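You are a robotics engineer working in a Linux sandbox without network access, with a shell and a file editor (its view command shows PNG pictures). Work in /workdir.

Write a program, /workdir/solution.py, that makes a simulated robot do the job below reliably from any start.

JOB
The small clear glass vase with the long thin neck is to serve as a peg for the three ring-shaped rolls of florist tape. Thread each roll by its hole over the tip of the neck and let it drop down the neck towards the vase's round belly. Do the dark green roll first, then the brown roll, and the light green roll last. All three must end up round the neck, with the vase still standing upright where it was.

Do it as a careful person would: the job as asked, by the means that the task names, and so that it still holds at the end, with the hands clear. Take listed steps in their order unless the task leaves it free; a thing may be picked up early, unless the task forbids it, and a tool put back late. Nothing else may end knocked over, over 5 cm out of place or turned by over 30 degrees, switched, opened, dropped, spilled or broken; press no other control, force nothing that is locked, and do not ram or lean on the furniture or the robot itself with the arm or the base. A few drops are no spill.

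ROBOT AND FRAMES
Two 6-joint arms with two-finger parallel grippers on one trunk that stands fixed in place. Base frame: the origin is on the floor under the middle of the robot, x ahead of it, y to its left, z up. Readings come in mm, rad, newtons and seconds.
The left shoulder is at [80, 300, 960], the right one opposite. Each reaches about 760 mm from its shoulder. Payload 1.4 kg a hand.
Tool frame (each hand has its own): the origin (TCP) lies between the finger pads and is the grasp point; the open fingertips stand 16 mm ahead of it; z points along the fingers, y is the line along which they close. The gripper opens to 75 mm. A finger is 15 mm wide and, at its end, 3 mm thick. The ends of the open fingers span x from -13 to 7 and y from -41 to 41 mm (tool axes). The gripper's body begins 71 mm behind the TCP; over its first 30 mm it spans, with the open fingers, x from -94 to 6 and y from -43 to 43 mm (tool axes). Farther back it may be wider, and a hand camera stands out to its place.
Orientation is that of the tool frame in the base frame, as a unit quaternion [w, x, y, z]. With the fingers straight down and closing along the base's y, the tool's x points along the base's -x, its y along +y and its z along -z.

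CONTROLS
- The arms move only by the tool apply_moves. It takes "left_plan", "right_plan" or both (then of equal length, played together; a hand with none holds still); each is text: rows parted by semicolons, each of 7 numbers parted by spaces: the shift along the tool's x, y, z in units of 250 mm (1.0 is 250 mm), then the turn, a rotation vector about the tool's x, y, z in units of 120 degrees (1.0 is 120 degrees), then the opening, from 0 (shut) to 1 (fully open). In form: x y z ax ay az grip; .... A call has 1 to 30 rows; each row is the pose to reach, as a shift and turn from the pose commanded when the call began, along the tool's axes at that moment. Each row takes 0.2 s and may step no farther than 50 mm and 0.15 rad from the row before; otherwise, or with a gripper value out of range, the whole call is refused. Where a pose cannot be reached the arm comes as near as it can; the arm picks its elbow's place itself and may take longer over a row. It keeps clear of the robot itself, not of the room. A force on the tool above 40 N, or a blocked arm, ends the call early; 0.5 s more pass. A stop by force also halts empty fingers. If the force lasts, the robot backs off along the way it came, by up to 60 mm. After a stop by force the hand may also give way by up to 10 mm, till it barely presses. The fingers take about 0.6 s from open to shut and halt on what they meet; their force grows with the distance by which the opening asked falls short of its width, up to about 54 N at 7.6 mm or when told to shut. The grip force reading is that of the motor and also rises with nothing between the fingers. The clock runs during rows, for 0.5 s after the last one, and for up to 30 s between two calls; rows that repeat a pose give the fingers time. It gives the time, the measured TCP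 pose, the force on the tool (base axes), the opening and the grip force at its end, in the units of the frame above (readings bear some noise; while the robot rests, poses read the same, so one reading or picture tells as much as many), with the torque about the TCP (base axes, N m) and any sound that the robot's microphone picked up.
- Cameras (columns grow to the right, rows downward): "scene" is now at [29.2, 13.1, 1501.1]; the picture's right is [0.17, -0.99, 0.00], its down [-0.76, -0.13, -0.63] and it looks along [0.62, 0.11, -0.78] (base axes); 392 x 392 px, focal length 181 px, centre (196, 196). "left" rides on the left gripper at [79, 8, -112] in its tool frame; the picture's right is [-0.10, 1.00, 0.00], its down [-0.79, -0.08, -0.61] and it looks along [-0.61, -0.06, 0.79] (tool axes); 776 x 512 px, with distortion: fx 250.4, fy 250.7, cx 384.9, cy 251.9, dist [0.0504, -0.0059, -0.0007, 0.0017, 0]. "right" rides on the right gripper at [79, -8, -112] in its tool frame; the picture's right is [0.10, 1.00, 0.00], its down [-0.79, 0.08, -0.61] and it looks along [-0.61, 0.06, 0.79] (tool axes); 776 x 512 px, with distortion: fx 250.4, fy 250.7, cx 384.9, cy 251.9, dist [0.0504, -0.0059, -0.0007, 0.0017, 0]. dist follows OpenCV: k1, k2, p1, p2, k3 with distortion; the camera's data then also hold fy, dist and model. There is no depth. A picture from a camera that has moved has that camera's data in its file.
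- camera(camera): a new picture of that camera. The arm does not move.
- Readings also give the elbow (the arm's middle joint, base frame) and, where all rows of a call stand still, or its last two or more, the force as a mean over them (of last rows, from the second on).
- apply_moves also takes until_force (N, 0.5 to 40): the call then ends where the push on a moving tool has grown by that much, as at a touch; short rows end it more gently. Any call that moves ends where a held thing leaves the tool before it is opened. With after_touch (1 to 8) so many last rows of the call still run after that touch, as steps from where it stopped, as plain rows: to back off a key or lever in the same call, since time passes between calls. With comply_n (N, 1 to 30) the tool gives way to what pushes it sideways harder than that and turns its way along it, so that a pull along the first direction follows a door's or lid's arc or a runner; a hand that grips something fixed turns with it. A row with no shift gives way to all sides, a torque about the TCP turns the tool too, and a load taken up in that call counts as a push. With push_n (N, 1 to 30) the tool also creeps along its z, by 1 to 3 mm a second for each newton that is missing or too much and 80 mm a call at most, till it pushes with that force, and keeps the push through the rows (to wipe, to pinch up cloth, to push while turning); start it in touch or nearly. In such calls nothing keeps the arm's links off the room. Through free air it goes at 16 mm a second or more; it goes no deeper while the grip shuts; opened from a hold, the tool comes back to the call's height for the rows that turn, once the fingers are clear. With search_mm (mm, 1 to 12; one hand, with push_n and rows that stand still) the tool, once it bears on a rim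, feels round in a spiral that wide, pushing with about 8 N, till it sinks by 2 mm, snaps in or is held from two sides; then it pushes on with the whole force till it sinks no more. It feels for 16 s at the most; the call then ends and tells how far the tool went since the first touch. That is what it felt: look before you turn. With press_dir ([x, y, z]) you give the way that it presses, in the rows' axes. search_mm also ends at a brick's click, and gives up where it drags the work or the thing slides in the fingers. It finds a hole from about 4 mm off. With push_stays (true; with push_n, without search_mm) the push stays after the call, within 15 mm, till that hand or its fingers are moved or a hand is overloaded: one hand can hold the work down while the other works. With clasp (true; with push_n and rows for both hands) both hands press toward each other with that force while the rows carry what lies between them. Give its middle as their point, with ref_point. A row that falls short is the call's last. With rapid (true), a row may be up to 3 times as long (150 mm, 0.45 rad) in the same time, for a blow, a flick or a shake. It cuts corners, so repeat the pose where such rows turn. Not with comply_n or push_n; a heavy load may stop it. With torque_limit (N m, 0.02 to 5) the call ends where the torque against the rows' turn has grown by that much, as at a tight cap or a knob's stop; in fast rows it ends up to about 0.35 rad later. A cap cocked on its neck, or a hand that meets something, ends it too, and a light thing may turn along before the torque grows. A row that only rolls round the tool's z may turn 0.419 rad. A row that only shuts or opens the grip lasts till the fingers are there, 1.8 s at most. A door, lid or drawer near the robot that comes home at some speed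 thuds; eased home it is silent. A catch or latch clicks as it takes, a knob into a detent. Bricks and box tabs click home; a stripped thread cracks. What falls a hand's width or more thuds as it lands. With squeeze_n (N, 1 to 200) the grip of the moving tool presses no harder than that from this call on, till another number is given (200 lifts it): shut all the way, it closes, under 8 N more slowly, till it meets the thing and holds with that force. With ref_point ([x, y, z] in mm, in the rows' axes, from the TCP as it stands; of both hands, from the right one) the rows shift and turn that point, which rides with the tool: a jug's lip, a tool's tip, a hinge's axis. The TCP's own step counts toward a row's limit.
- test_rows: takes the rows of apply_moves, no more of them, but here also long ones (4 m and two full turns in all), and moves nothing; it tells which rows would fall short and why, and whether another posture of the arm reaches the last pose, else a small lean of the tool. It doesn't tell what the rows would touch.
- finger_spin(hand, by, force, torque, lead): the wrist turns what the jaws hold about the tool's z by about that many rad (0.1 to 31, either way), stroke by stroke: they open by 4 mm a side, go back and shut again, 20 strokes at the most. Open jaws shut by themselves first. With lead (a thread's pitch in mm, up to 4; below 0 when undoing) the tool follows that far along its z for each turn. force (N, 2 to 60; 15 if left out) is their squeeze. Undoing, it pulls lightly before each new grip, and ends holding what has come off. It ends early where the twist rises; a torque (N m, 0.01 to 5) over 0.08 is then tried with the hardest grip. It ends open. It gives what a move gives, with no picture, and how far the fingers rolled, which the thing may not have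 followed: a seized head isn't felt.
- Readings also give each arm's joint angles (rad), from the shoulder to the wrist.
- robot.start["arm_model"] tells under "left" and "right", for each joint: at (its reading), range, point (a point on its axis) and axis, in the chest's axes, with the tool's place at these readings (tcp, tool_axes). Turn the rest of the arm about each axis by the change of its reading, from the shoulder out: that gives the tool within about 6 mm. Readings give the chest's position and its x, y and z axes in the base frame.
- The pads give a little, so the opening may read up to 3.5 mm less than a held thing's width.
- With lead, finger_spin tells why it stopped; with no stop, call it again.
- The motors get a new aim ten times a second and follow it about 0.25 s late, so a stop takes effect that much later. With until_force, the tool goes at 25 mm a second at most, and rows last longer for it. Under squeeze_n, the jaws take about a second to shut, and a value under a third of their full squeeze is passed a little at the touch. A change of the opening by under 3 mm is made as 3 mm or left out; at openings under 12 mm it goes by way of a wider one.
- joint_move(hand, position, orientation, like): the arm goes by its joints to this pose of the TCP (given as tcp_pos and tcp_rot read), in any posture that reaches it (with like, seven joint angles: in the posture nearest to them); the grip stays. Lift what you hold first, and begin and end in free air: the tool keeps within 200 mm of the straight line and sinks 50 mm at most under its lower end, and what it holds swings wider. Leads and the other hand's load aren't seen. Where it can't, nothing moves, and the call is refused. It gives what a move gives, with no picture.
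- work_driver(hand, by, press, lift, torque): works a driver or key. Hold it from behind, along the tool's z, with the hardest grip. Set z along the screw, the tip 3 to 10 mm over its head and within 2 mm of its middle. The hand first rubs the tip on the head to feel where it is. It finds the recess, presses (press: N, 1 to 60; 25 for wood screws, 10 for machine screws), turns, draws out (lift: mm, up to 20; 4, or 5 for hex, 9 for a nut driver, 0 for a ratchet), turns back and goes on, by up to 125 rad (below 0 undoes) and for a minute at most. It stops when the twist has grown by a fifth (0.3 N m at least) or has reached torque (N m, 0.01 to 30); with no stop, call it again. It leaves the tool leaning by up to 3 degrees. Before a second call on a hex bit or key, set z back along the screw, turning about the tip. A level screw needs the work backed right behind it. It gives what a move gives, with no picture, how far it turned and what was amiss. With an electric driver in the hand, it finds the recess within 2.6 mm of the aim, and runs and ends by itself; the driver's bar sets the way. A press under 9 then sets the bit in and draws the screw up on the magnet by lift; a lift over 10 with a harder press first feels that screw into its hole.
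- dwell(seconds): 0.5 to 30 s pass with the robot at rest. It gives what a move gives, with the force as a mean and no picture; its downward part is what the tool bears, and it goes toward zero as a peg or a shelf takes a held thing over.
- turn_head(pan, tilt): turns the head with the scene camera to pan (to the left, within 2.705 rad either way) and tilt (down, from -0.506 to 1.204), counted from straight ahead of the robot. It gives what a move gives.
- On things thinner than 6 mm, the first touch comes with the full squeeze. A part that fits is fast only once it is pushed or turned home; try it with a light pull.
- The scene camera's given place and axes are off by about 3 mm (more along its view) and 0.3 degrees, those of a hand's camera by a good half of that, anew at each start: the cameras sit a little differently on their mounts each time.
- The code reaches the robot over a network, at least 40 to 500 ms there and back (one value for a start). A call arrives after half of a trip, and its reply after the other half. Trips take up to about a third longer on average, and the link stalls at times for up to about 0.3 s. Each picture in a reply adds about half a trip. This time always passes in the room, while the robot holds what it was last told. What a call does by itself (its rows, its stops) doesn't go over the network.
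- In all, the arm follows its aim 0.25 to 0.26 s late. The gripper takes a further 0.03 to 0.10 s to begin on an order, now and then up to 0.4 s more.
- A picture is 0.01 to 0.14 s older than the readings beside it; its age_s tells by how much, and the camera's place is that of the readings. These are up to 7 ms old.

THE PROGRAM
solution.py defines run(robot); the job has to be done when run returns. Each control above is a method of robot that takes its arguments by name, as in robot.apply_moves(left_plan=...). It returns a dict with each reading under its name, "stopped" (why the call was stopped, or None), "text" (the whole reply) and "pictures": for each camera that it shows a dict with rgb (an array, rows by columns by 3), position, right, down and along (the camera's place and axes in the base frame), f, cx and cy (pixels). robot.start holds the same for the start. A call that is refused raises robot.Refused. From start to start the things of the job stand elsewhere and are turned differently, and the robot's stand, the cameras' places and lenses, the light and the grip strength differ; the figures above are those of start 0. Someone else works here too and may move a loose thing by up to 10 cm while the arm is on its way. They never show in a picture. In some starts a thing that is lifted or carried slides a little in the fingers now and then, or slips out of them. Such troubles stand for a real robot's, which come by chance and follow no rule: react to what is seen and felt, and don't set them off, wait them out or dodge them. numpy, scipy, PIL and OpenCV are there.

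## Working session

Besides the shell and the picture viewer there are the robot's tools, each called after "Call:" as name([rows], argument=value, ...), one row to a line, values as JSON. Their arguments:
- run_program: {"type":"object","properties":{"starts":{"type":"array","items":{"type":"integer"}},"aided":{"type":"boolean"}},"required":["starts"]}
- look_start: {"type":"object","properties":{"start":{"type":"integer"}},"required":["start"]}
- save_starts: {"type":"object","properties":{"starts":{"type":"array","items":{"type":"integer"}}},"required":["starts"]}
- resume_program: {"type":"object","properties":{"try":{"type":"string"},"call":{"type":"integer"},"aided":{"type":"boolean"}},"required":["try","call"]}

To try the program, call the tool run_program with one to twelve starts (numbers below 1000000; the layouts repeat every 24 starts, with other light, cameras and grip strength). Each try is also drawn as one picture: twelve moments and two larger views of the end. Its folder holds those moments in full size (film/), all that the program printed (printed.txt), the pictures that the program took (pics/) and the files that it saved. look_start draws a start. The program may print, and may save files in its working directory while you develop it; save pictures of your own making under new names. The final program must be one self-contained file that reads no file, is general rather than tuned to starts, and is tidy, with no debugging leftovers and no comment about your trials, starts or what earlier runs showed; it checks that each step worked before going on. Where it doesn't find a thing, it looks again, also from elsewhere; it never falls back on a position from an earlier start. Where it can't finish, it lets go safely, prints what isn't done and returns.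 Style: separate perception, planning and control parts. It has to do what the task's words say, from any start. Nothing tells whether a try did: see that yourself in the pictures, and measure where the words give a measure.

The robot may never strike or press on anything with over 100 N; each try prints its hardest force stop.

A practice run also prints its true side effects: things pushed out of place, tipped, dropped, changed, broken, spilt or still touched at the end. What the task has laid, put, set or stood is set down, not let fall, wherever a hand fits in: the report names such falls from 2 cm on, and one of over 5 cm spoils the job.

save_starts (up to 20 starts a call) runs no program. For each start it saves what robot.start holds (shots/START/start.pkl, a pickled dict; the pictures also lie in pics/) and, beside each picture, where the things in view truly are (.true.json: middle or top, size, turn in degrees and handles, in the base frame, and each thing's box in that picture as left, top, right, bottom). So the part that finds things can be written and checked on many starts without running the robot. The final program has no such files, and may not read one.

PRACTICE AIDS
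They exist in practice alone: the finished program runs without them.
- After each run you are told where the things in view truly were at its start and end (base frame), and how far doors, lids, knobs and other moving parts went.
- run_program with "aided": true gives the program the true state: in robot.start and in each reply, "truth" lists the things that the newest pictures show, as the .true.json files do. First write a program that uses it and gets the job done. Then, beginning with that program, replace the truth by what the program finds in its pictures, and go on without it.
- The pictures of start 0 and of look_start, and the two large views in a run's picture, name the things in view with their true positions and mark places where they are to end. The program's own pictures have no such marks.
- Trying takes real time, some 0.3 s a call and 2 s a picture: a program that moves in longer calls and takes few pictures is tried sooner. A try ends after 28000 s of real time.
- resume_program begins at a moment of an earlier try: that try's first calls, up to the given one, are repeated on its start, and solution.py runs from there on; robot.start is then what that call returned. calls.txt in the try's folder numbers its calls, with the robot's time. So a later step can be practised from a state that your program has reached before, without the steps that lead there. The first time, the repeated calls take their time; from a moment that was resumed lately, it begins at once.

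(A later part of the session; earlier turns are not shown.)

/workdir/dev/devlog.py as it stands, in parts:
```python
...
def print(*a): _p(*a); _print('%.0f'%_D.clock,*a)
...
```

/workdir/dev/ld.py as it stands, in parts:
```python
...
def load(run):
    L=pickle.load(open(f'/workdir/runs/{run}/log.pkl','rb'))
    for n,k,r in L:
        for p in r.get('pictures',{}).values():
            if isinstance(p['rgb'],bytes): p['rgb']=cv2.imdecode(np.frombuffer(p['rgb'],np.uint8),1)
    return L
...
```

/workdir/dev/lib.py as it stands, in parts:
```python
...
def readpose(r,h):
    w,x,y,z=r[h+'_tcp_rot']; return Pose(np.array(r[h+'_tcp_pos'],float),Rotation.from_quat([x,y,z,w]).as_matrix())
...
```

Call:
run_program(starts=[205,208,209,210,211,212,213,214,215,216,217,218], aided=true)

```text
start 205: the program ran to its end; ended at 526 s after 289 calls; force stops 0; side effects: none; picture: runs/014_start205/film.png
truly, at the start (base frame, mm): dark green florist tape middle [598.0, -172.0, 766.0], turned -161.0 degrees; bud vase middle [730.0, -83.0, 835.0], turned 133.0 degrees; florist tape middle [497.0, -6.0, 766.0], turned 116.0 degrees; light green florist tape middle [610.0, -36.0, 766.0], turned -132.0 degrees
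truly, at the end (base frame, mm): dark green florist tape middle [729.0, -84.0, 837.0], turned -137.0 degrees; bud vase middle [730.0, -83.0, 835.0], turned 133.0 degrees; florist tape middle [729.0, -84.0, 849.0], turned 98.0 degrees; light green florist tape middle [729.0, -83.0, 861.0], turned -142.0 degrees
truly, parts that move: glue gun trigger turns from 0 (shut) to 18 (open) degrees: -0 at the start, -0 to -0 on the way, -0 at the end; wire stand turns from 0 (shut) to 95 (open) degrees: 0.1 at the start, 0.1 to 0.1 on the way, 0.1 at the end; pliers handle turns from 0 (shut) to 24 (open) degrees: 12 at the start, 12 to 12 on the way, 12 at the end; glue gun switch turns from -12 (shut) to 12 (open) degrees: -12 at the start, -12 to -12 on the way, -12 at the end
178 Trouble with the dark green roll: the vase isn't where it was.
525 All three rolls are round the vase's neck.

start 208: the program ran to its end; ended at 358 s after 271 calls; force stops 0; side effects: none; picture: runs/014_start208/film.png
truly, at the start (base frame, mm): dark green florist tape middle [452.0, -154.0, 766.0], turned 108.0 degrees; bud vase middle [631.0, -17.0, 835.0], turned -136.0 degrees; florist tape middle [397.0, 32.0, 766.0], turned 43.0 degrees; light green florist tape middle [522.0, 111.0, 766.0], turned -141.0 degrees
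truly, at the end (base frame, mm): dark green florist tape middle [630.0, -17.0, 837.0], turned 110.0 degrees; bud vase middle [631.0, -17.0, 835.0], turned -136.0 degrees; florist tape middle [630.0, -17.0, 849.0], turned 23.0 degrees; light green florist tape middle [630.0, -16.0, 861.0], turned -157.0 degrees; crepe petal middle [654.0, 412.0, 761.0], its own corners [[641.0, 387.0, 762.0], [677.0, 404.0, 762.0], [660.0, 436.0, 762.0], [626.0, 415.0, 762.0]], 100% lying open; crepe petal middle [692.0, 477.0, 761.0], its own corners [[667.0, 464.0, 762.0], [707.0, 458.0, 762.0], [711.0, 492.0, 762.0], [670.0, 495.0, 761.0]], 100% lying open; crepe petal middle [678.0, 342.0, 762.0], its own corners [[658.0, 322.0, 762.0], [698.0, 328.0, 761.0], [691.0, 362.0, 761.0], [652.0, 353.0, 762.0]], 100% lying open
truly, parts that move: glue gun trigger turns from 0 (shut) to 18 (open) degrees: -0 at the start, -0 to -0 on the way, -0 at the end; wire stand turns from 0 (shut) to 95 (open) degrees: 0.1 at the start, 0.1 to 0.1 on the way, 0.1 at the end; glue gun switch turns from -12 (shut) to 12 (open) degrees: -12 at the start, -12 to -12 on the way, -12 at the end
358 All three rolls are round the vase's neck.

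start 209: the program ran to its end; ended at 423 s after 242 calls; force stops 0; side effects: none; picture: runs/014_start209/film.png
truly, at the start (base frame, mm): dark green florist tape middle [606.0, -57.0, 766.0], turned -106.0 degrees; bud vase middle [731.0, -71.0, 835.0], turned 160.0 degrees; florist tape middle [487.0, -43.0, 766.0], turned -107.0 degrees; light green florist tape middle [628.0, 33.0, 766.0], turned 0.0 degrees
truly, at the end (base frame, mm): dark green florist tape middle [730.0, -71.0, 837.0], turned -110.0 degrees; bud vase middle [731.0, -71.0, 835.0], turned 160.0 degrees; florist tape middle [734.0, -72.0, 849.0], turned -117.0 degrees; light green florist tape middle [729.0, -71.0, 861.0], turned -12.0 degrees; crepe petal middle [704.0, 412.0, 761.0], its own corners [[691.0, 387.0, 762.0], [727.0, 404.0, 762.0], [710.0, 435.0, 762.0], [676.0, 415.0, 762.0]], 100% lying open
truly, parts that move: glue gun trigger turns from 0 (shut) to 18 (open) degrees: -0 at the start, -0 to -0 on the way, -0 at the end; wire stand turns from 0 (shut) to 95 (open) degrees: 0.1 at the start, 0.1 to 0.1 on the way, 0.1 at the end; glue gun switch turns from -12 (shut) to 12 (open) degrees: -12 at the start, -12 to -12 on the way, -12 at the end; pliers handle turns from 0 (shut) to 24 (open) degrees: 12 at the start, 12 to 12 on the way, 12 at the end
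423 All three rolls are round the vase's neck.

start 210: the program ran to its end; ended at 333 s after 237 calls; force stops 0; side effects: none; picture: runs/014_start210/film.png
truly, at the start (base frame, mm): dark green florist tape middle [603.0, -202.0, 766.0], turned -10.0 degrees; bud vase middle [672.0, -95.0, 835.0], turned -7.0 degrees; florist tape middle [471.0, -151.0, 766.0], turned 80.0 degrees; light green florist tape middle [525.0, 17.0, 766.0], turned 52.0 degrees
truly, at the end (base frame, mm): dark green florist tape middle [672.0, -96.0, 838.0], turned 3.0 degrees; bud vase middle [672.0, -95.0, 835.0], turned -7.0 degrees; florist tape middle [671.0, -96.0, 850.0], turned 78.0 degrees; light green florist tape middle [671.0, -96.0, 862.0], turned 35.0 degrees; crepe petal middle [704.0, 412.0, 761.0], its own corners [[691.0, 387.0, 762.0], [727.0, 404.0, 762.0], [710.0, 435.0, 762.0], [676.0, 415.0, 762.0]], 100% lying open
truly, parts that move: glue gun trigger turns from 0 (shut) to 18 (open) degrees: -0 at the start, -0 to -0 on the way, -0 at the end; glue gun switch turns from -12 (shut) to 12 (open) degrees: -12 at the start, -12 to -12 on the way, -12 at the end; wire stand turns from 0 (shut) to 95 (open) degrees: 0.1 at the start, 0.1 to 0.1 on the way, 0.1 at the end; pliers handle turns from 0 (shut) to 24 (open) degrees: 12 at the start, 12 to 12 on the way, 12 at the end
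333 All three rolls are round the vase's neck.

start 211: the program ran to its end; ended at 476 s after 397 calls; force stops 0; side effects: none; picture: runs/014_start211/film.png
truly, at the start (base frame, mm): dark green florist tape middle [645.0, -159.0, 766.0], turned -62.0 degrees; bud vase middle [753.0, 50.0, 835.0], turned -43.0 degrees; florist tape middle [509.0, -103.0, 766.0], turned 1.0 degrees; light green florist tape middle [587.0, 123.0, 766.0], turned -90.0 degrees
truly, at the end (base frame, mm): dark green florist tape middle [753.0, 50.0, 837.0], turned -13.0 degrees; bud vase middle [753.0, 50.0, 835.0], turned -43.0 degrees; florist tape middle [759.0, 49.0, 848.0], turned 36.0 degrees; light green florist tape middle [755.0, 49.0, 861.0], turned -96.0 degrees
truly, parts that move: glue gun switch turns from -12 (shut) to 12 (open) degrees: -12 at the start, -12 to -12 on the way, -12 at the end; glue gun trigger turns from 0 (shut) to 18 (open) degrees: -0 at the start, -0 to -0 on the way, -0 at the end; wire stand turns from 0 (shut) to 95 (open) degrees: 0.1 at the start, 0.1 to 0.1 on the way, 0.1 at the end; pliers handle turns from 0 (shut) to 24 (open) degrees: 12 at the start, 12 to 12 on the way, 12 at the end
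476 All three rolls are round the vase's neck.

start 212: the program ran to its end; ended at 340 s after 185 calls; force stops 0; side effects: none; picture: runs/014_start212/film.png
truly, at the start (base frame, mm): dark green florist tape middle [561.0, -116.0, 766.0], turned 104.0 degrees; bud vase middle [741.0, -20.0, 835.0], turned -129.0 degrees; florist tape middle [455.0, 52.0, 766.0], turned 54.0 degrees; light green florist tape middle [580.0, 65.0, 766.0], turned 25.0 degrees
truly, at the end (base frame, mm): dark green florist tape middle [741.0, -21.0, 837.0], turned 112.0 degrees; bud vase middle [741.0, -20.0, 835.0], turned -129.0 degrees; florist tape middle [744.0, -20.0, 849.0], turned 46.0 degrees; light green florist tape middle [743.0, -20.0, 861.0], turned 7.0 degrees; crepe petal middle [704.0, 462.0, 761.0], its own corners [[691.0, 437.0, 762.0], [727.0, 454.0, 762.0], [710.0, 485.0, 762.0], [676.0, 465.0, 762.0]], 100% lying open
truly, parts that move: glue gun trigger turns from 0 (shut) to 18 (open) degrees: -0 at the start, -0 to -0 on the way, -0 at the end; wire stand turns from 0 (shut) to 95 (open) degrees: 0.1 at the start, 0.1 to 0.1 on the way, 0.1 at the end; glue gun switch turns from -12 (shut) to 12 (open) degrees: -12 at the start, -12 to -12 on the way, -12 at the end; pliers handle turns from 0 (shut) to 24 (open) degrees: 12 at the start, 12 to 12 on the way, 12 at the end
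339 All three rolls are round the vase's neck.

start 213: the program ran to its end; ended at 693 s after 482 calls; force stops 0; side effects: none; picture: runs/014_start213/film.png
truly, at the start (base frame, mm): dark green florist tape middle [511.0, -175.0, 766.0], turned 61.0 degrees; bud vase middle [665.0, -85.0, 835.0], turned -170.0 degrees; florist tape middle [561.0, -27.0, 766.0], turned 14.0 degrees; light green florist tape middle [578.0, 170.0, 766.0], turned 118.0 degrees
truly, at the end (base frame, mm): dark green florist tape middle [667.0, -84.0, 837.0], turned 68.0 degrees; bud vase middle [666.0, -84.0, 835.0], turned -172.0 degrees; florist tape middle [663.0, -86.0, 849.0], turned -2.0 degrees; light green florist tape middle [669.0, -85.0, 860.0], turned 93.0 degrees; crepe petal middle [654.0, 462.0, 761.0], its own corners [[641.0, 437.0, 762.0], [677.0, 454.0, 762.0], [660.0, 486.0, 762.0], [626.0, 465.0, 762.0]], 100% lying open; crepe petal middle [678.0, 392.0, 762.0], its own corners [[658.0, 372.0, 762.0], [698.0, 378.0, 761.0], [691.0, 412.0, 761.0], [652.0, 403.0, 762.0]], 100% lying open; crepe petal middle [692.0, 527.0, 761.0], its own corners [[667.0, 514.0, 762.0], [707.0, 508.0, 762.0], [711.0, 542.0, 762.0], [670.0, 545.0, 761.0]], 100% lying open; crepe petal middle [667.0, 332.0, 761.0], its own corners [[641.0, 320.0, 762.0], [681.0, 311.0, 762.0], [687.0, 347.0, 762.0], [646.0, 352.0, 761.0]], 100% lying open
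truly, parts that move: glue gun trigger turns from 0 (shut) to 18 (open) degrees: -0 at the start, -0 to -0 on the way, -0 at the end; glue gun switch turns from -12 (shut) to 12 (open) degrees: -12 at the start, -12 to -12 on the way, -12 at the end; wire stand turns from 0 (shut) to 95 (open) degrees: 0.1 at the start, 0.1 to 0.1 on the way, 0.1 at the end; pliers handle turns from 0 (shut) to 24 (open) degrees: 12 at the start, 12 to 12 on the way, 12 at the end
241 Trouble with the brown roll: it doesn't go over the lip.
362 Trouble with the brown roll: it doesn't go over the lip.
585 Trouble with the light green roll: it doesn't go over the lip.
693 All three rolls are round the vase's neck.

start 214: the program ran to its end; ended at 561 s after 372 calls; force stops 1, the hardest at 40 N; side effects: none; picture: runs/014_start214/film.png
truly, at the start (base frame, mm): dark green florist tape middle [463.0, -168.0, 766.0], turned -146.0 degrees; bud vase middle [689.0, -73.0, 835.0], turned 178.0 degrees; florist tape middle [538.0, -41.0, 766.0], turned 165.0 degrees; light green florist tape middle [629.0, 84.0, 766.0], turned -128.0 degrees
truly, at the end (base frame, mm): dark green florist tape middle [689.0, -74.0, 837.0], turned -152.0 degrees; bud vase middle [689.0, -73.0, 835.0], turned 178.0 degrees; florist tape middle [689.0, -76.0, 849.0], turned 157.0 degrees; light green florist tape middle [689.0, -73.0, 861.0], turned -142.0 degrees; crepe petal middle [704.0, 462.0, 761.0], its own corners [[691.0, 437.0, 762.0], [727.0, 454.0, 762.0], [710.0, 485.0, 762.0], [676.0, 465.0, 762.0]], 100% lying open
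truly, parts that move: glue gun trigger turns from 0 (shut) to 18 (open) degrees: -0 at the start, -0 to -0 on the way, -0 at the end; wire stand turns from 0 (shut) to 95 (open) degrees: 0.1 at the start, 0.1 to 0.1 on the way, 0.1 at the end; glue gun switch turns from -12 (shut) to 12 (open) degrees: -12 at the start, -12 to -12 on the way, -12 at the end; pliers handle turns from 0 (shut) to 24 (open) degrees: 12 at the start, 12 to 12 on the way, 12 at the end
111 Trouble with the dark green roll: the right arm stopped: stopped in row 7 (right hand): the force on the tool passed its limit at 40 N (the readings are from after the stop); the commanded pose is now the measured one.
244 Trouble with the brown roll: the vase isn't where it was.
561 All three rolls are round the vase's neck.

start 215: the program ran to its end; ended at 327 s after 170 calls; force stops 0; side effects: none; picture: runs/014_start215/film.png
truly, at the start (base frame, mm): dark green florist tape middle [516.0, -102.0, 766.0], turned 117.0 degrees; bud vase middle [694.0, 58.0, 835.0], turned -131.0 degrees; florist tape middle [502.0, 24.0, 766.0], turned 25.0 degrees; light green florist tape middle [614.0, 174.0, 766.0], turned 114.0 degrees
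truly, at the end (base frame, mm): dark green florist tape middle [693.0, 59.0, 837.0], turned 138.0 degrees; bud vase middle [694.0, 58.0, 835.0], turned -131.0 degrees; florist tape middle [695.0, 58.0, 849.0], turned 36.0 degrees; light green florist tape middle [694.0, 59.0, 861.0], turned 106.0 degrees
truly, parts that move: glue gun trigger turns from 0 (shut) to 18 (open) degrees: -0 at the start, -0 to -0 on the way, -0 at the end; glue gun switch turns from -12 (shut) to 12 (open) degrees: -12 at the start, -12 to -12 on the way, -12 at the end; wire stand turns from 0 (shut) to 95 (open) degrees: 0.1 at the start, 0.1 to 0.1 on the way, 0.1 at the end
327 All three rolls are round the vase's neck.

start 216: the program ran to its end; ended at 381 s after 293 calls; force stops 0; side effects: none; picture: runs/014_start216/film.png
truly, at the start (base frame, mm): dark green florist tape middle [547.0, -82.0, 766.0], turned 172.0 degrees; bud vase middle [680.0, -22.0, 835.0], turned 40.0 degrees; florist tape middle [417.0, -48.0, 766.0], turned -52.0 degrees; light green florist tape middle [407.0, 47.0, 766.0], turned 88.0 degrees
truly, at the end (base frame, mm): dark green florist tape middle [679.0, -22.0, 838.0], turned 171.0 degrees; bud vase middle [680.0, -22.0, 835.0], turned 40.0 degrees; florist tape middle [680.0, -22.0, 850.0], turned -65.0 degrees; light green florist tape middle [680.0, -21.0, 862.0], turned 67.0 degrees; crepe petal middle [654.0, 462.0, 761.0], its own corners [[641.0, 437.0, 762.0], [677.0, 454.0, 762.0], [660.0, 486.0, 762.0], [626.0, 465.0, 762.0]], 100% lying open; crepe petal middle [692.0, 527.0, 761.0], its own corners [[667.0, 514.0, 762.0], [707.0, 508.0, 762.0], [711.0, 542.0, 762.0], [670.0, 545.0, 761.0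]], 100% lying open; crepe petal middle [678.0, 392.0, 762.0], its own corners [[658.0, 372.0, 762.0], [698.0, 378.0, 761.0], [691.0, 412.0, 761.0], [652.0, 403.0, 762.0]], 100% lying open; glue gun cord middle [718.0, -474.0, 768.0]
truly, parts that move: glue gun trigger turns from 0 (shut) to 18 (open) degrees: -0 at the start, -0 to -0 on the way, -0 at the end; glue gun switch turns from -12 (shut) to 12 (open) degrees: -12 at the start, -12 to -12 on the way, -12 at the end; wire stand turns from 0 (shut) to 95 (open) degrees: 0.1 at the start, 0.1 to 0.1 on the way, 0.1 at the end; pliers handle turns from 0 (shut) to 24 (open) degrees: 12 at the start, 12 to 12 on the way, 12 at the end
381 All three rolls are round the vase's neck.

start 217: the program ran to its end; ended at 321 s after 172 calls; force stops 0; side effects: none; picture: runs/014_start217/film.png
truly, at the start (base frame, mm): dark green florist tape middle [499.0, -50.0, 766.0], turned -163.0 degrees; bud vase middle [661.0, 79.0, 835.0], turned 176.0 degrees; florist tape middle [485.0, 78.0, 766.0], turned 144.0 degrees; light green florist tape middle [572.0, 225.0, 766.0], turned -16.0 degrees; glue gun cord middle [718.0, -424.0, 768.0]
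truly, at the end (base frame, mm): dark green florist tape middle [661.0, 80.0, 837.0], turned -148.0 degrees; bud vase middle [661.0, 79.0, 835.0], turned 176.0 degrees; florist tape middle [661.0, 80.0, 849.0], turned 152.0 degrees; light green florist tape middle [660.0, 79.0, 861.0], turned -36.0 degrees; crepe petal middle [654.0, 512.0, 761.0], its own corners [[641.0, 487.0, 762.0], [677.0, 504.0, 762.0], [660.0, 536.0, 762.0], [626.0, 515.0, 762.0]], 100% lying open; crepe petal middle [678.0, 442.0, 762.0], its own corners [[658.0, 422.0, 762.0], [698.0, 428.0, 761.0], [691.0, 462.0, 761.0], [652.0, 453.0, 762.0]], 100% lying open; crepe petal middle [667.0, 382.0, 761.0], its own corners [[641.0, 371.0, 762.0], [681.0, 361.0, 762.0], [687.0, 397.0, 762.0], [646.0, 402.0, 761.0]], 100% lying open; crepe petal middle [692.0, 577.0, 761.0], its own corners [[667.0, 564.0, 762.0], [707.0, 558.0, 762.0], [711.0, 593.0, 762.0], [670.0, 595.0, 761.0]], 100% lying open
truly, parts that move: glue gun trigger turns from 0 (shut) to 18 (open) degrees: -0 at the start, -0 to -0 on the way, -0 at the end; glue gun switch turns from -12 (shut) to 12 (open) degrees: -12 at the start, -12 to -12 on the way, -12 at the end; wire stand turns from 0 (shut) to 95 (open) degrees: 0.1 at the start, 0.1 to 0.1 on the way, 0.1 at the end; pliers handle turns from 0 (shut) to 24 (open) degrees: 12 at the start, 12 to 12 on the way, 12 at the end
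321 All three rolls are round the vase's neck.

start 218: the program ran to its end; ended at 283 s after 145 calls; force stops 0; side effects: none; picture: runs/014_start218/film.png
truly, at the start (base frame, mm): dark green florist tape middle [569.0, -18.0, 766.0], turned 30.0 degrees; bud vase middle [670.0, 4.0, 835.0], turned -180.0 degrees; florist tape middle [403.0, 30.0, 766.0], turned 73.0 degrees; light green florist tape middle [472.0, 211.0, 766.0], turned 155.0 degrees
truly, at the end (base frame, mm): dark green florist tape middle [670.0, 4.0, 836.0], turned 30.0 degrees; bud vase middle [670.0, 4.0, 835.0], turned -180.0 degrees; florist tape middle [671.0, 3.0, 848.0], turned 87.0 degrees; light green florist tape middle [670.0, 3.0, 860.0], turned 141.0 degrees; crepe petal middle [654.0, 512.0, 761.0], its own corners [[641.0, 487.0, 762.0], [677.0, 504.0, 762.0], [660.0, 536.0, 762.0], [626.0, 515.0, 762.0]], 100% lying open; crepe petal middle [678.0, 442.0, 762.0], its own corners [[658.0, 422.0, 762.0], [698.0, 428.0, 761.0], [691.0, 462.0, 761.0], [652.0, 453.0, 762.0]], 100% lying open; crepe petal middle [667.0, 382.0, 761.0], its own corners [[641.0, 370.0, 762.0], [681.0, 361.0, 762.0], [687.0, 397.0, 762.0], [646.0, 402.0, 761.0]], 100% lying open; crepe petal middle [692.0, 577.0, 761.0], its own corners [[667.0, 564.0, 762.0], [707.0, 558.0, 762.0], [711.0, 592.0, 762.0], [670.0, 595.0, 761.0]], 100% lying open
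truly, parts that move: glue gun trigger turns from 0 (shut) to 18 (open) degrees: -0 at the start, -0 to -0 on the way, -0 at the end; wire stand turns from 0 (shut) to 95 (open) degrees: 0.1 at the start, 0.1 to 0.1 on the way, 0.1 at the end; glue gun switch turns from -12 (shut) to 12 (open) degrees: -12 at the start, -12 to -12 on the way, -12 at the end; pliers handle turns from 0 (shut) to 24 (open) degrees: 12 at the start, 12 to 12 on the way, 12 at the end
283 All three rolls are round the vase's neck.
```

```bash
cd /workdir; grep -v 'sight' runs/014_start214/trace.txt | cut -c1-150 | head -60; echo; grep -v '  fit' runs/014_start213/trace.txt | cut -c1-130 | head -90
```

```text
18.8 find_rolls ('dark green', array([ 466., -174.])) ('light green', array([632.,  78.])) ('brown', array([540., -48.]))
99.9 choose_grasp dark green right 50 tilt 2.0
108.6 settle right miss [-0.4  0.1 -2.1] [-0.2  0.4  0.1] F [-2.6, -0.7, 1.2] call 55
110.8 STOPPED stopped in row 7 (right hand): the force on the tool passed its limit at 40 N (the readings are from after the stop); the commanded pose
110.8 Trouble with the dark green roll: the right arm stopped: stopped in row 7 (right hand): the force on the tool passed its limit at 40 N (the read
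118.6 find_rolls ('dark green', array([ 466., -174.])) ('light green', array([632.,  78.])) ('brown', array([540., -48.]))
118.6 choose_grasp dark green right 50 tilt 2.0
132.0 settle right miss [ 1.5 -0.5  2.7] [ 0.1 -0.4 -0.2] F [1.4, -0.4, -3.1] call 69
134.3 settle right miss [-0.4  0.8  1. ] [ 0.1 -0.4 -0.1] F [-2.8, -0.8, 1.8] call 71
136.6 grip right 65.2 call 72
138.2 check_hold True 32 sup 0.53 [3.4 0.2 9.4] pitch 50.5 ny -0.3
153.4 check_hold True 35 sup 0.62 [3.7 0.1 9.4] pitch 51.1 ny -0.1
163.7 settle right miss [-0.5  0.5 -0.9] [-0.  -0.1  0.1] F [-8.6, -2.7, -1.9] call 91
169.4 check_hold True 40 sup 0.63 [3.7 0.1 9.3] pitch 51.0 ny -0.1
169.4   fit 41 offset_from_lip right vase sup 0.43 d [-0.5 -0.4  0.7] n [ 0.3 -0.4] err [-3.4 -2.3 -0.3]
169.4   fit 42 offset_from_lip left vase sup 0.49 d [-0.4  1.5  1.2] n [ 0.2 -0.4] err [-6.8 -3.1  2.2]
169.4   fit 43 offset_from_lip left dark green sup 0.56 d [  5.2  -1.7 -10.4] n [-1.5 -1.2] err [-2.9 -6.4 -3.5]
169.4 offset_from_lip [ 2.   2.2 20.9] true [ 0.  1. 21.]
172.3 settle right miss [ 0.4 -0.5 -1.3] [-0.  -0.1 -0.2] F [14.0, 5.9, 1.8] call 102
178.1 check_hold True 46 sup 0.63 [3.7 0.1 9.3] pitch 51.0 ny -0.1
178.1   fit 47 offset_from_lip right vase sup 0.57 d [ 0.5 -1.9  2.3] n [0.2 0.1] err [-5.8 -6.   6.6]
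178.1   fit 48 offset_from_lip left vase sup 0.50 d [ 0.3  0.1 -0.8] n [ 0.1 -0.3] err [-6.3 -3.6  0.9]
178.1   fit 49 offset_from_lip left dark green sup 0.54 d [ 1.7 -4.4 -7. ] n [-0.7 -1.2] err [-1.2 -8.  -4.1]
178.1 offset_from_lip [-1.5  0.8 21.8] true [-4. -1. 24.]
180.3 settle right miss [ 0.5 -0.6  3.4] [ 0.  -0.2 -0.2] F [-0.2, 0.2, 1.6] call 112
186.1 check_hold True 52 sup 0.62 [3.7 0.1 9.2] pitch 51.2 ny -0.2
186.1   fit 53 offset_from_lip right vase sup 0.63 d [ 2.2  0.5 -4.3] n [-0.5 -0.3] err [-3.1 -5.4  3.9]
186.1   fit 54 offset_from_lip left dark green sup 0.46 d [ 1.2 -3.3 -1.2] n [-2.4 -1.2] err [-3.6 -5.5 -3.5]
186.1 offset_from_lip [-0.3 -0.1 -4.3] true [-1. -2. -3.]
189.2 settle right miss [ 0.1 -0.4  1.4] [ 0.2 -0.   0.1] F [-0.9, -0.1, 1.4] call 122
190.9 release right 75.0 call 123
199.6   fit 55 is_on_neck left vase sup 0.50 d [ 0.5 -0.1  1.7] n [ 0.3 -0.8] err [-5.4 -3.4  1.7]
199.6   fit 56 is_on_neck left dark green sup 0.61 d [ 0.7 -0.3 -4.1] n [-2.3 -2.7] err [-3.7 -2.7 -2.4]
199.6 is_on_neck dark green True
214.7 find_rolls ('light green', array([632.,  78.])) ('brown', array([540., -48.]))
214.7 choose_grasp brown right 50 tilt 2.0
224.2 settle right miss [-0. -1. -2.] [0.1 0.2 0.1] F [-3.3, -2.5, 2.5] call 142
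226.5 settle right miss [0.5 0.4 1. ] [ 0.3 -0.2  0.1] F [-2.9, -3.2, 2.0] call 144
228.8 grip right 65.2 call 145
230.4 check_hold True 61 sup 0.50 [4.1 0.1 9.5] pitch 50.9 ny 0.1
244.1 check_hold True 64 sup 0.54 [4.5 0.1 9.3] pitch 51.3 ny -0.1
244.1 learn REJECTED vase
244.1 Trouble with the brown roll: the vase isn't where it was.
258.4 find_rolls ('light green', array([632.,  78.]))
313.2 learn REJECTED vase
392.7 check_hold True 72 sup 0.57 [4.5 0.1 9.4] pitch 51.3 ny -0.1
403.0 settle right miss [-0.   1.  -1.8] [0. 0. 0.] F [-0.8, -1.0, -0.4] call 237
408.6 check_hold True 77 sup 0.62 [4.5 0.1 9.5] pitch 51.6 ny -0.0
408.6   fit 78 offset_from_lip right vase sup 0.32 d [0.2 0.5 1.2] n [ 0.1 -0.5] err [-1.7 -1.  -1.3]
408.6   fit 79 offset_from_lip left vase sup 0.48 d [-0.2 -0.3  0.5] n [ 0.1 -0.2] err [-3.  -4.5 -0.1]
408.6   fit 80 offset_from_lip left brown sup 0.52 d [ 4.  -0.3 -9.1] n [-3.2 -1.2] err [-0.6 -5.  -2.1]
408.6 offset_from_lip [ 2.4  2.2 20.2] true [ 1.  1. 18.]
411.5 settle right miss [-0.4 -0.7 -1.7] [-0.1  0.2  0.3] F [-3.3, -0.5, -2.2] call 248
418.7 check_hold True 83 sup 0.62 [4.5 0.1 9.5] pitch 51.5 ny 0.1
418.7   fit 84 offset_from_lip right vase sup 0.55 d [ 2.8 -1.2  2.5] n [ 0.1 -0.1] err [-2.3 -4.1  5. ]
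418.7   fit 85 offset_from_lip left vase sup 0.49 d [ 1.2 -0.1 -0.5] n [-0.1 -0. ] err [-1.7 -4.5 -0.8]
418.7   fit 86 offset_from_lip left brown sup 0.54 d [ 1.2 -0.8 -4.2] n [-1.6 -1.9] err [ 0.8 -6.3 -2.1]
418.7 offset_from_lip [-1.9  1.  22.5] true [-3.  0. 23.]
422.4 settle right miss [-0.7  0.3  0.1] [ 0.1  0.  -0.1] F [-8.9, -1.7, -0.4] call 261
428.2 check_hold True 89 sup 0.63 [4.3 0.1 9.3] pitch 51.2 ny -0.1

17.6 find_rolls ('dark green', array([ 510., -180.])) ('light green', array([574., 164.])) ('brown', array([558., -30.]))
90.8 choose_grasp dark green right 50 tilt 0.0
98.9 settle right miss [-1.3  0.1 -0.9] [ 0.   0.2 -0.1] F [-1.5, -1.2, 2.4] call 50
100.2 settle right miss [-0.2 -0.4 -0.7] [ 0.1  0.  -0.1] F [0.3, -0.3, -2.4] call 52
102.3 settle right miss [0.3 0.2 1.1] [ 0.1 -0.5 -0.1] F [-3.4, -0.7, 2.0] call 54
104.5 grip right 65.1 call 55
106.1 check_hold True 31 sup 0.50 [4.2 0.  9.4] pitch 50.9 ny 0.2
118.4 check_hold True 34 sup 0.59 [ 7.6  0.1 12.1] pitch 47.0 ny 0.5
122.9 settle right miss [0.4 0.  0.1] [-0.1  0.2 -0.1] F [-15.0, -4.6, -3.7] call 66
124.1 check_hold True 39 sup 0.65 [ 7.2  0.1 12.7] pitch 46.7 ny 0.2
124.1 offset_from_lip [-6.8 -0.  25. ] true [-9. -1. 25.]
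125.8 settle right miss [-0.6  0.3 -4.1] [-0.3  0.3  0.1] F [-9.6, -3.4, -2.1] call 71
127.0 check_hold True 45 sup 0.65 [ 7.2  0.1 12.8] pitch 46.7 ny 0.1
127.0 offset_from_lip [-4.3  1.5 23.4] true [-6.  1. 24.]
129.7 settle right miss [ 0.   1.  -0.1] [-0.1 -0.1 -0.1] F [-5.1, 0.3, -1.3] call 77
129.7 check_hold True 51 sup 0.63 [ 7.2  0.2 12.7] pitch 46.8 ny 0.2
129.7 offset_from_lip [-2.8  0.3 26.8] true [-4.  0. 27.]
132.3 settle right miss [-0.8 -0.5  3.6] [-0.  -0.2 -0.2] F [-0.9, -0.1, 1.8] call 80
133.6 check_hold True 57 sup 0.62 [ 7.4  0.1 12.2] pitch 47.1 ny 0.3
133.6 offset_from_lip [-0.2  0.6 -3.9] true [ 1. -1. -6.]
136.8 settle right miss [ 0.2 -0.8  1.5] [ 0.1 -0.   0.2] F [0.4, -0.2, 0.7] call 85
138.4 release right 74.7 call 86
141.6 is_on_neck dark green True
155.2 find_rolls ('light green', array([574., 164.])) ('brown', array([558., -32.]))
155.2 choose_grasp brown right 50 tilt 0.0
164.2 settle right miss [-1.  -0.4  0.7] [ 0.  -0.   0.1] F [-3.3, -3.0, 1.9] call 97
168.9 settle right miss [0.3 0.8 1.2] [ 0.2 -0.2  0.1] F [-3.0, -2.4, 2.3] call 101
171.1 grip right 65.1 call 102
173.8 check_hold True 66 sup 0.48 [ 4.   0.1 11.2] pitch 52.7 ny -0.1
187.2 check_hold True 69 sup 0.55 [ 6.5  0.  11.8] pitch 50.0 ny 0.3
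196.6 settle right miss [-0.   0.   1.6] [ 0.1  0.1 -0. ] F [-5.0, -1.6, -0.7] call 124
201.4 check_hold True 74 sup 0.66 [ 6.4  0.  12.1] pitch 50.1 ny -0.1
201.4 offset_from_lip [-6.4 -1.2 26.5] true [-9. -2. 27.]
202.8 settle right miss [0.4 0.5 4.1] [ 0.2 -0.3  0. ] F [6.7, 1.7, 2.3] call 134
204.0 check_hold True 80 sup 0.65 [ 6.3  0.  12.2] pitch 50.0 ny -0.1
204.0 offset_from_lip [-3.2 -0.5 27.1] true [-5. -1. 28.]
211.2 settle right miss [-4.3 -1.7 -6.7] [-0.4  1.1 -0. ] F [-2.0, -0.2, -1.5] call 143
211.2 check_hold True 86 sup 0.61 [ 6.3  0.  12.2] pitch 49.9 ny 0.0
211.2 offset_from_lip [-6.8 -2.3 20.8] true [-8. -3. 20.]
219.5 settle right miss [ -8.4  -3.2 -30.5] [-1.3  4.1 -0.1] F [-1.0, -0.1, 1.3] call 150
224.2 check_hold True 92 sup 0.53 [ 6.5 -0.  12. ] pitch 49.3 ny 0.2
224.2 offset_from_lip [-2.9 -4.2 -0.7] true [-4. -3.  5.]
229.9 settle right miss [-0.8 -0.5  3.1] [-0.  -0.1 -0. ] F [-3.3, -1.6, 0.7] call 163
234.7 check_hold True 97 sup 0.63 [ 6.2  0.1 12.3] pitch 49.2 ny -0.0
234.7 offset_from_lip [-3.5 -2.2 27.2] true [-5. -3. 27.]
236.0 settle right miss [ 0.3 -0.1 -1.5] [-0.3  0.3  0.1] F [-1.0, 0.3, 1.2] call 173
240.8 check_hold True 103 sup 0.62 [ 6.2  0.  12.2] pitch 49.6 ny -0.1
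240.8 offset_from_lip [-4.1 -1.3 21.9] true [-6. -2. 22.]
240.8 Trouble with the brown roll: it doesn't go over the lip.
256.5 find_rolls ('light green', array([574., 164.]))
270.1 settle right miss [1.9 1.1 1.9] [ 0.4 -0.4  0. ] F [-2.1, -1.3, 1.5] call 195
271.7 release right 74.7 call 196
273.3 lay_down right
281.5 find_rolls ('light green', array([574., 164.])) ('brown', array([488.,  -4.]))
281.5 choose_grasp brown right 50 tilt 0.0
290.8 settle right miss [-1.4  0.5 -0.2] [ 0.1  0.4 -0. ] F [-3.4, -1.5, 1.3] call 205
292.1 settle right miss [ 0.5  0.3 -0.1] [-0.1  0.1  0.1] F [-1.6, -1.1, -1.9] call 207
294.2 settle right miss [1.  0.2 0.7] [ 0.3 -0.5  0.1] F [-4.5, -2.3, 1.6] call 209
296.4 grip right 64.9 call 210
297.9 check_hold True 112 sup 0.52 [ 4.7  0.  10.3] pitch 52.6 ny 0.0
310.5 check_hold True 115 sup 0.55 [ 8.1  0.  12.2] pitch 50.2 ny 0.6
316.5 settle right miss [ 0.5 -0.6  2.6] [ 0.1 -0.2 -0.3] F [-4.4, -1.3, -1.4] call 223
316.5 check_hold True 120 sup 0.65 [ 7.6  0.1 12.8] pitch 50.4 ny 0.1
316.5 offset_from_lip [-6.4 -0.3 29.4] true [-9. -1. 30.]
320.4 settle right miss [ 0.3 -0.6 -2. ] [ 0.1  0.1 -0. ] F [1.4, 0.8, -1.3] call 228
320.4 check_hold True 126 sup 0.65 [ 7.6  0.1 12.8] pitch 50.5 ny 0.1
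320.4 offset_from_lip [-2.8 -1.9 24. ] true [-4. -3. 24.]
328.1 settle right miss [ -5.5  -2.8 -21.3] [-0.9  2.1 -0. ] F [-6.1, -1.9, -1.3] call 235
329.4 check_hold True 132 sup 0.52 [ 7.9  0.  12.5] pitch 49.8 ny 0.5
329.4 offset_from_lip [-6.8 -3.3  6.9] true [-7. -4.  6.]
337.5 settle right miss [ -5.   -1.9 -20.2] [-0.8  2.5 -0.1] F [2.6, 1.6, 2.1] call 244
337.5 check_hold True 137 sup 0.53 [ 7.7  0.1 12.6] pitch 45.1 ny 0.8
337.5 offset_from_lip [-6.8 -3.1  5.2] true [-8. -4.  5.]
346.0 settle right miss [ -6.2  -1.8 -14.7] [-0.9  2.5  0.1] F [4.6, 1.6, 0.4] call 251
350.8 check_hold True 142 sup 0.53 [ 7.7  0.1 12.5] pitch 45.2 ny 0.7
350.8 offset_from_lip [-9.5 -4.4 11.5] true [-10.  -5.  11.]
359.3 settle right miss [ -4.2  -1.5 -21.9] [-0.9  2.5 -0.1] F [3.6, 0.4, 2.3] call 265
361.8 check_hold True 148 sup 0.54 [ 7.7  0.1 12.5] pitch 45.1 ny 0.7
361.8 offset_from_lip [-6.4 -2.6  5. ] true [-9. -4.  5.]
361.8 Trouble with the brown roll: it doesn't go over the lip.
377.5 find_rolls ('light green', array([574., 164.]))
386.4 settle right miss [-0.6 -1.   1.7] [-0.2  0.3 -0.1] F [-0.1, -0.6, 2.8] call 279
388.0 release right 74.7 call 280
389.5 lay_down right
397.8 find_rolls ('light green', array([574., 164.])) ('brown', array([488.,  -8.]))
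397.8 choose_grasp brown right 50 tilt 0.0
407.1 settle right miss [-1.1 -0.5 -0.9] [0.  0.2 0. ] F [-2.1, -2.8, 1.9] call 289
408.4 settle right miss [ 0.6  1.2 -0. ] [-0.1  0.1  0. ] F [1.3, 0.1, -2.5] call 291
410.5 settle right miss [0.8 0.1 1.1] [-0.1 -0.1 -0.1] F [-3.2, -3.4, 1.6] call 293
412.7 grip right 64.9 call 294
```

```bash
cd /workdir/dev; cat j1.py; cat > k3.py <<'E'
from lib import *
import sys
np.set_printoptions(precision=3,suppress=True,linewidth=200)
L=load(sys.argv[1]); h=sys.argv[2]
for k in range(int(sys.argv[3]),int(sys.argv[4])):
    n,a,r=L[k]
    if n=='camera': print(k,'cam',a['camera'],np.array(r['pictures'][a['camera']]['position']).round(1)); continue
    extra=''
    if h+'_plan' in a:
        rows=np.array([[float(x) for x in row.split()] for row in a[h+'_plan'].split(';')]); P=readpose(r,h)
        extra='%d rows, shift %s turn %s'%(len(rows),(P.rot@rows[-1,:3]*250).round(1),(P.rot@rows[-1,3:6]*120).round(1))
    print(k,n,r['clock'],r[h+'_tcp_pos'],np.array(r[h+'_joint angles'])[[0,1,3,4,5,6]],r[h+'_wrist_force'],extra)
E
python3 k3.py 014_start213 right 112 175
```

```text
from lib import *
import sys
def jlog(run,h):
    L=load(run); st=L[0][2]; C=Chain(st,h)
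    rd=lambda r:C.inverse(readpose(r,h),np.array(r[h+'_joint angles'])[Chain.JOINTS])[0]
    cmd=rd(st); out=[]
    for i,(n,k,r) in enumerate(L):
        if n=='apply_moves' and h+'_plan' in k:
            rows=k[h+'_plan'].split(';'); x=np.array(rows[-1].split(),float); o=C.forward(cmd)[0]
            cmd=C.inverse(Pose(o.to_base(x[:3]*250),o.rot@turn(x[3:6]*np.radians(120))),rd(r))[0]
            out.append((i,len(rows),cmd.copy(),rd(r),r))
            if r['stopped'] or 'out of reach' in r['text']: cmd=rd(r)
    return out
if __name__=='__main__':
    J=jlog(sys.argv[1],sys.argv[2])
    for a,b in zip(J,J[1:]):
        if int(sys.argv[3])<=b[0]<=int(sys.argv[4]): print('%3d %2d'%b[:2],'dc',np.array2string((b[2]-a[2])*1000,formatter={'float':'{:7.1f}'.format}),'dq',np.array2string((b[3]-a[3])*1000,formatter={'float':'{:7.1f}'.format}),'c-q',np.array2string((b[2]-b[3])*1000,formatter={'float':'{:6.1f}'.format}))
112 dwell 187.2 [552.1, -129.0, 961.3] [ 0.34   0.469  1.452  0.475  1.566 -0.086] [0.5, 0.0, 1.5] 
113 cam right [ 431.3 -187.6  990.7]
114 cam right [ 431.3 -187.6  990.7]
115 cam left [525.3 163.8 986.7]
116 dwell 188.7 [552.0, -129.1, 961.1] [ 0.34   0.469  1.454  0.475  1.566 -0.086] [0.4, 0.9, 2.2] 
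117 cam left [525.3 163.6 986.6]
118 dwell 189.9 [552.0, -129.1, 961.0] [ 0.34   0.469  1.454  0.475  1.566 -0.086] [-0.7, 0.3, 1.4] 
119 cam left [525.3 163.6 986.5]
120 dwell 191.0 [552.0, -129.2, 960.9] [ 0.34   0.469  1.454  0.475  1.566 -0.086] [-0.9, -0.2, 1.7] 
121 cam left [525.3 163.5 986.5]
122 dwell 192.2 [551.9, -129.3, 960.7] [ 0.34   0.469  1.454  0.473  1.566 -0.086] [-0.3, 0.3, 2.4] 
123 apply_moves 193.8 [618.2, -108.2, 948.8] [ 0.335  0.728  1.122  0.487  1.56  -0.087] [-8.6, -1.8, -2.2] 5 rows, shift [70.5 21.7 -2.4] turn [ 1.4 -4.1 -0.2]
124 apply_moves 196.6 [663.1, -93.1, 939.3] [ 0.333  0.998  0.684  0.641  1.562 -0.087] [-5.0, -1.6, -0.7] 11 rows, shift [ 41.1  13.5 -13. ] turn [-0.1 -0.1 -0.1]
125 cam right [ 540.3 -152.   959. ]
126 cam left [525.3 163.3 986.3]
127 dwell 197.9 [663.1, -93.2, 939.3] [ 0.333  0.998  0.684  0.641  1.562 -0.087] [-5.7, -2.0, -0.4] 
128 cam left [525.3 163.3 986.3]
129 dwell 199.1 [663.1, -93.2, 939.2] [ 0.333  0.998  0.682  0.641  1.562 -0.087] [-6.6, -2.5, -1.3] 
130 cam left [525.3 163.2 986.3]
131 dwell 200.3 [663.1, -93.2, 939.2] [ 0.333  0.998  0.682  0.641  1.562 -0.087] [-4.8, -1.9, -0.9] 
132 cam left [525.3 163.2 986.3]
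133 dwell 201.4 [663.2, -93.2, 939.2] [ 0.333  0.998  0.682  0.641  1.562 -0.087] [-5.3, -2.5, -1.3] 
134 apply_moves 202.8 [669.7, -91.6, 943.7] [ 0.333  1.065  0.541  0.712  1.562 -0.087] [6.7, 1.7, 2.3] 3 rows, shift [5.9 1.2 1.8] turn [ 0.1 -0.  -0.1]
135 cam right [ 546.2 -150.4  961.5]
136 dwell 204.0 [668.9, -92.0, 940.9] [ 0.333  1.065  0.548  0.712  1.562 -0.087] [4.7, 2.1, 2.9] 
137 cam right [ 545.8 -150.6  961.1]
138 cam left [525.3 163.1 986.2]
139 apply_moves 205.5 [668.7, -92.3, 928.4] [ 0.333  1.105  0.506  0.738  1.562 -0.087] [5.6, 2.3, 2.1] 3 rows, shift [-0.9 -0.9 -9. ] turn [-0.5  1.3 -0. ]
140 apply_moves 206.9 [668.7, -92.4, 928.3] [ 0.332  1.105  0.506  0.738  1.562 -0.087] [4.5, 2.3, 1.4] 4 rows, shift [-0.  -0.4  0.2] turn [-0.   0.   0.1]
141 apply_moves 208.3 [667.9, -93.1, 925.4] [ 0.332  1.101  0.522  0.733  1.562 -0.089] [2.0, 1.5, 0.7] 4 rows, shift [ 0.  -0.3  0.6] turn [-0.  -0.   0.1]
142 apply_moves 209.9 [667.6, -93.3, 933.6] [ 0.332  1.094  0.508  0.747  1.562 -0.089] [1.4, 0.6, -0.6] 5 rows, shift [ 0.6  0.2 16. ] turn [ 0.5 -1.4  0.1]
143 apply_moves 211.2 [667.5, -93.3, 934.2] [ 0.332  1.08   0.536  0.728  1.562 -0.089] [-2.0, -0.2, -1.5] 4 rows, shift [ 0.2 -0.6 -3.6] turn [-0.3  0.1 -0.3]
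144 cam right [ 545.1 -151.9  956.7]
145 cam left [525.2 162.9 986.2]
146 apply_moves 213.0 [666.6, -94.0, 920.4] [ 0.332  1.117  0.503  0.752  1.562 -0.091] [0.5, 0.5, 2.1] 4 rows, shift [ -9.2  -3.  -35.5] turn [-1.5  4.5  0.1]
147 apply_moves 214.6 [667.8, -93.6, 919.9] [ 0.332  1.105  0.532  0.724  1.562 -0.091] [-5.2, -1.9, 1.5] 5 rows, shift [-2.5 -0.5 -6.9] turn [-0.2  1.  -0. ]
148 apply_moves 216.1 [669.1, -93.4, 920.3] [ 0.33   1.133  0.478  0.756  1.559 -0.091] [2.8, 2.0, 2.6] 5 rows, shift [1.5 0.9 4.3] turn [ 0.3 -0.6  0. ]
149 apply_moves 217.9 [666.3, -94.3, 919.2] [ 0.33   1.098  0.548  0.723  1.56  -0.093] [-6.1, -1.0, 1.3] 5 rows, shift [-2.7 -0.3 -6. ] turn [-0.3  0.9  0. ]
150 apply_moves 219.5 [664.8, -94.5, 910.0] [ 0.332  1.152  0.464  0.784  1.562 -0.087] [-1.0, -0.1, 1.3] 5 rows, shift [1.7 1.1 5.6] turn [ 0.3 -0.7 -0.1]
151 cam right [ 543.5 -152.3  939.5]
152 cam left [525.2 162.8 986. ]
153 dwell 220.8 [673.1, -91.4, 920.3] [ 0.332  1.152  0.447  0.752  1.562 -0.087] [9.6, 2.5, 5.0] 
154 cam left [525.3 162.8 985.9]
155 dwell 221.9 [673.0, -91.4, 920.2] [ 0.332  1.152  0.447  0.752  1.562 -0.087] [9.5, 3.5, 4.1] 
156 cam left [525.3 162.8 985.9]
157 dwell 223.1 [673.0, -91.4, 920.2] [ 0.332  1.152  0.449  0.752  1.562 -0.087] [8.5, 4.0, 3.9] 
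158 cam left [525.3 162.7 985.9]
159 dwell 224.2 [673.0, -91.4, 920.2] [ 0.332  1.152  0.449  0.752  1.562 -0.087] [8.7, 3.1, 3.6] 
160 apply_moves 226.4 [665.1, -92.4, 933.1] [ 0.335  1.038  0.621  0.677  1.566 -0.087] [-5.5, -2.5, -3.6] 7 rows, shift [ 2.8  6.3 43.1] turn [ 1.9 -6.   0.2]
161 apply_moves 227.6 [669.1, -90.9, 938.4] [ 0.335  1.051  0.59   0.679  1.566 -0.086] [9.8, 3.4, 1.8] 3 rows, shift [ 1.8  1.  -9. ] turn [-0.   0.5 -0.1]
162 apply_moves 228.7 [665.4, -91.4, 933.4] [ 0.337  1.026  0.653  0.649  1.566 -0.086] [-9.2, -3.6, -3.7] 3 rows, shift [-1.5 -0.2 10. ] turn [ 0.2 -0.6  0.1]
163 apply_moves 229.9 [666.9, -90.7, 940.3] [ 0.337  1.038  0.604  0.679  1.566 -0.086] [-3.3, -1.6, 0.7] 3 rows, shift [ -0.6   0.2 -11.9] turn [-0.4  1.2  0.1]
164 cam right [ 544.2 -149.3  960. ]
165 cam left [525.3 162.6 985.7]
166 dwell 231.2 [666.9, -90.7, 940.2] [ 0.337  1.038  0.604  0.679  1.566 -0.086] [-3.5, -1.5, -0.6] 
167 cam left [525.3 162.6 985.7]
168 dwell 232.3 [666.9, -90.6, 940.2] [ 0.337  1.038  0.604  0.679  1.566 -0.086] [-3.6, -2.0, -0.3] 
169 cam left [525.2 162.7 985.5]
170 dwell 233.5 [666.9, -90.6, 940.1] [ 0.337  1.038  0.604  0.679  1.566 -0.086] [-3.3, -1.4, -0.2] 
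171 cam left [525.2 162.7 985.5]
172 dwell 234.7 [666.8, -90.5, 940.0] [ 0.337  1.038  0.604  0.679  1.566 -0.086] [-3.8, -1.9, 0.3] 
173 apply_moves 236.0 [670.0, -88.9, 938.5] [ 0.339  1.098  0.49   0.742  1.567 -0.087] [-1.0, 0.3, 1.2] 3 rows, shift [2.2 1.4 2.2] turn [0. 0. 0.]
174 cam right [ 547.9 -147.3  960.3]
```

```bash
cd /workdir/dev; python3 k3.py 014_start214 right 40 60;  python3 k3.py 014_start214 right 86 112
```

```text
40 dwell 76.5 [346.4, -501.5, 1029.1] [-0.585 -0.501  2.44   0.012  1.651  0.072] [2.6, -1.8, 1.1] 
41 cam left [534.7 120.6 999.6]
42 dwell 77.9 [346.4, -501.5, 1029.0] [-0.585 -0.501  2.44   0.012  1.651  0.072] [0.3, -0.2, 1.4] 
43 cam left [534.7 120.5 999.5]
44 dwell 79.3 [346.4, -501.4, 1029.1] [-0.585 -0.501  2.442  0.012  1.651  0.072] [1.7, -1.5, 0.5] 
45 cam left [534.7 120.4 999.4]
46 dwell 80.7 [346.4, -501.4, 1029.1] [-0.585 -0.501  2.442  0.012  1.651  0.072] [1.8, -0.2, 1.6] 
47 apply_moves 87.4 [346.2, -501.4, 1028.9] [-0.585 -0.501  2.442  0.01   1.651  0.072] [1.1, -0.7, 0.8] 
48 apply_moves 88.3 [346.2, -501.4, 1028.9] [-0.585 -0.501  2.442  0.01   1.651  0.073] [1.4, -0.7, 1.2] 
49 apply_moves 94.0 [608.0, -172.7, 965.7] [ 0.098  0.73   1.045  0.707  0.97  -0.611] [-12.8, -0.4, -2.8] 25 rows, shift [-356.3  223.2  -70.8] turn [-4.4 21.4 92.7]
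50 cam right [ 532.2 -286.4  978.9]
51 apply_moves 99.9 [347.3, -500.7, 1028.9] [-0.583 -0.497  2.438  0.012  1.648  0.072] [2.9, 0.0, 1.4] 25 rows, shift [-312.8  279.2  -74.7] turn [  3.7 -21.2 -92.9]
52 apply_moves 104.0 [419.2, -177.7, 981.6] [ 0.312 -0.182  2.21   0.213  1.541  0.03 ] [-2.6, -0.8, -1.2] 17 rows, shift [-242.6  230.5   -1.3] turn [ 3.  17.4 58.3]
53 apply_moves 106.3 [418.5, -179.8, 852.3] [ 0.305  0.105  2.536 -0.394  1.536  0.024] [0.6, -0.2, 2.1] 8 rows, shift [  -4.3   -3.1 -132.8] turn [-0.2  0.2 -0.2]
54 cam right [ 290.5 -229.9  860.4]
55 apply_moves 108.6 [428.2, -178.0, 790.9] [ 0.304  0.394  2.555 -0.705  1.538  0.023] [-2.6, -0.7, 1.2] 7 rows, shift [ 13.8   3.  -57. ] turn [ 0.2 -0.8 -0.2]
56 cam right [ 300.1 -227.9  798.9]
57 apply_moves 110.8 [449.5, -171.0, 781.9] [ 0.304  0.482  2.464 -0.705  1.534  0.023] [1.6, 0.3, -0.4] 7 rows, shift [ 26.5   8.7 -13.3] turn [-0.1  0.4 -0.1]
58 apply_moves 113.6 [449.4, -171.7, 984.0] [ 0.298 -0.066  2.101  0.202  1.529  0.021] [0.4, -0.1, -2.6] 11 rows, shift [  1.2   0.2 209.8] turn [ 0.3 -1.1 -0. ]
59 apply_moves 117.5 [344.6, -499.4, 1030.1] [-0.578 -0.515  2.449  0.014  1.66   0.075] [2.1, -1.1, 1.7] 16 rows, shift [-338.5  -80.8  -19.9] turn [ -3.3 -16.5 -58.3]
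86 cam left [553.3 163.2 987. ]
87 dwell 158.1 [573.9, -112.4, 971.7] [0.34  0.506 1.405 0.398 1.543 0.023] [0.1, 0.0, 0.8] 
88 cam left [553.3 163.1 987.1]
89 dwell 159.5 [573.9, -112.4, 971.6] [0.34  0.506 1.405 0.398 1.543 0.023] [-1.3, 0.0, 1.9] 
90 apply_moves 161.2 [641.1, -88.4, 961.5] [0.339 0.731 1.162 0.293 1.541 0.024] [-10.5, -4.3, -1.8] 5 rows, shift [71.6 24.9  1.6] turn [ 2.7 -7.5  0. ]
91 apply_moves 163.7 [684.9, -73.0, 948.1] [0.34  0.993 0.75  0.436 1.541 0.024] [-8.6, -2.7, -1.9] 9 rows, shift [ 40.7  13.4 -14.5] turn [-0.1  0.5 -0. ]
92 cam right [ 558.2 -126.8  947.3]
93 cam left [553.4 162.9 987.3]
94 dwell 165.3 [685.0, -73.0, 948.2] [0.34  0.993 0.75  0.436 1.541 0.024] [-7.6, -3.3, -1.6] 
95 cam left [553.4 162.8 987.4]
96 dwell 166.7 [685.0, -72.9, 948.2] [0.34  0.993 0.75  0.436 1.541 0.024] [-8.4, -2.2, -1.6] 
97 cam left [553.7 162.9 987.6]
98 dwell 168.1 [685.0, -72.9, 948.2] [0.34  0.993 0.749 0.436 1.541 0.024] [-7.7, -2.4, -1.9] 
99 cam left [553.7 162.8 987.7]
100 dwell 169.4 [685.1, -73.0, 948.2] [0.339 0.993 0.749 0.436 1.541 0.024] [-8.5, -3.2, -2.0] 
101 apply_moves 170.8 [681.3, -75.9, 945.3] [0.337 0.983 0.77  0.445 1.541 0.024] [8.6, 3.3, 0.4] 3 rows, shift [-4.6 -3.4 15.3] turn [ 0.2 -0.6 -0.2]
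102 apply_moves 172.3 [682.4, -76.1, 952.9] [0.337 0.97  0.773 0.436 1.541 0.024] [14.0, 5.9, 1.8] 4 rows, shift [1.7 0.1 2.8] turn [ 0.2 -0.6 -0. ]
103 cam right [ 555.4 -129.9  951.7]
104 cam left [553.7 162.7 987.9]
105 dwell 173.9 [682.4, -76.3, 952.4] [0.335 0.97  0.773 0.436 1.541 0.024] [6.6, 2.7, 0.3] 
106 cam left [553.8 162.6 987.9]
107 dwell 175.3 [682.4, -76.3, 952.4] [0.335 0.97  0.773 0.436 1.541 0.024] [8.0, 2.4, 0.8] 
108 cam left [553.8 162.6 988. ]
109 dwell 176.7 [682.4, -76.4, 952.4] [0.335 0.97  0.773 0.436 1.541 0.024] [6.8, 3.0, 1.0] 
110 cam left [553.8 162.5 988. ]
111 dwell 178.1 [682.3, -76.4, 952.5] [0.335 0.97  0.773 0.436 1.541 0.024] [7.0, 3.0, 0.7] 
```

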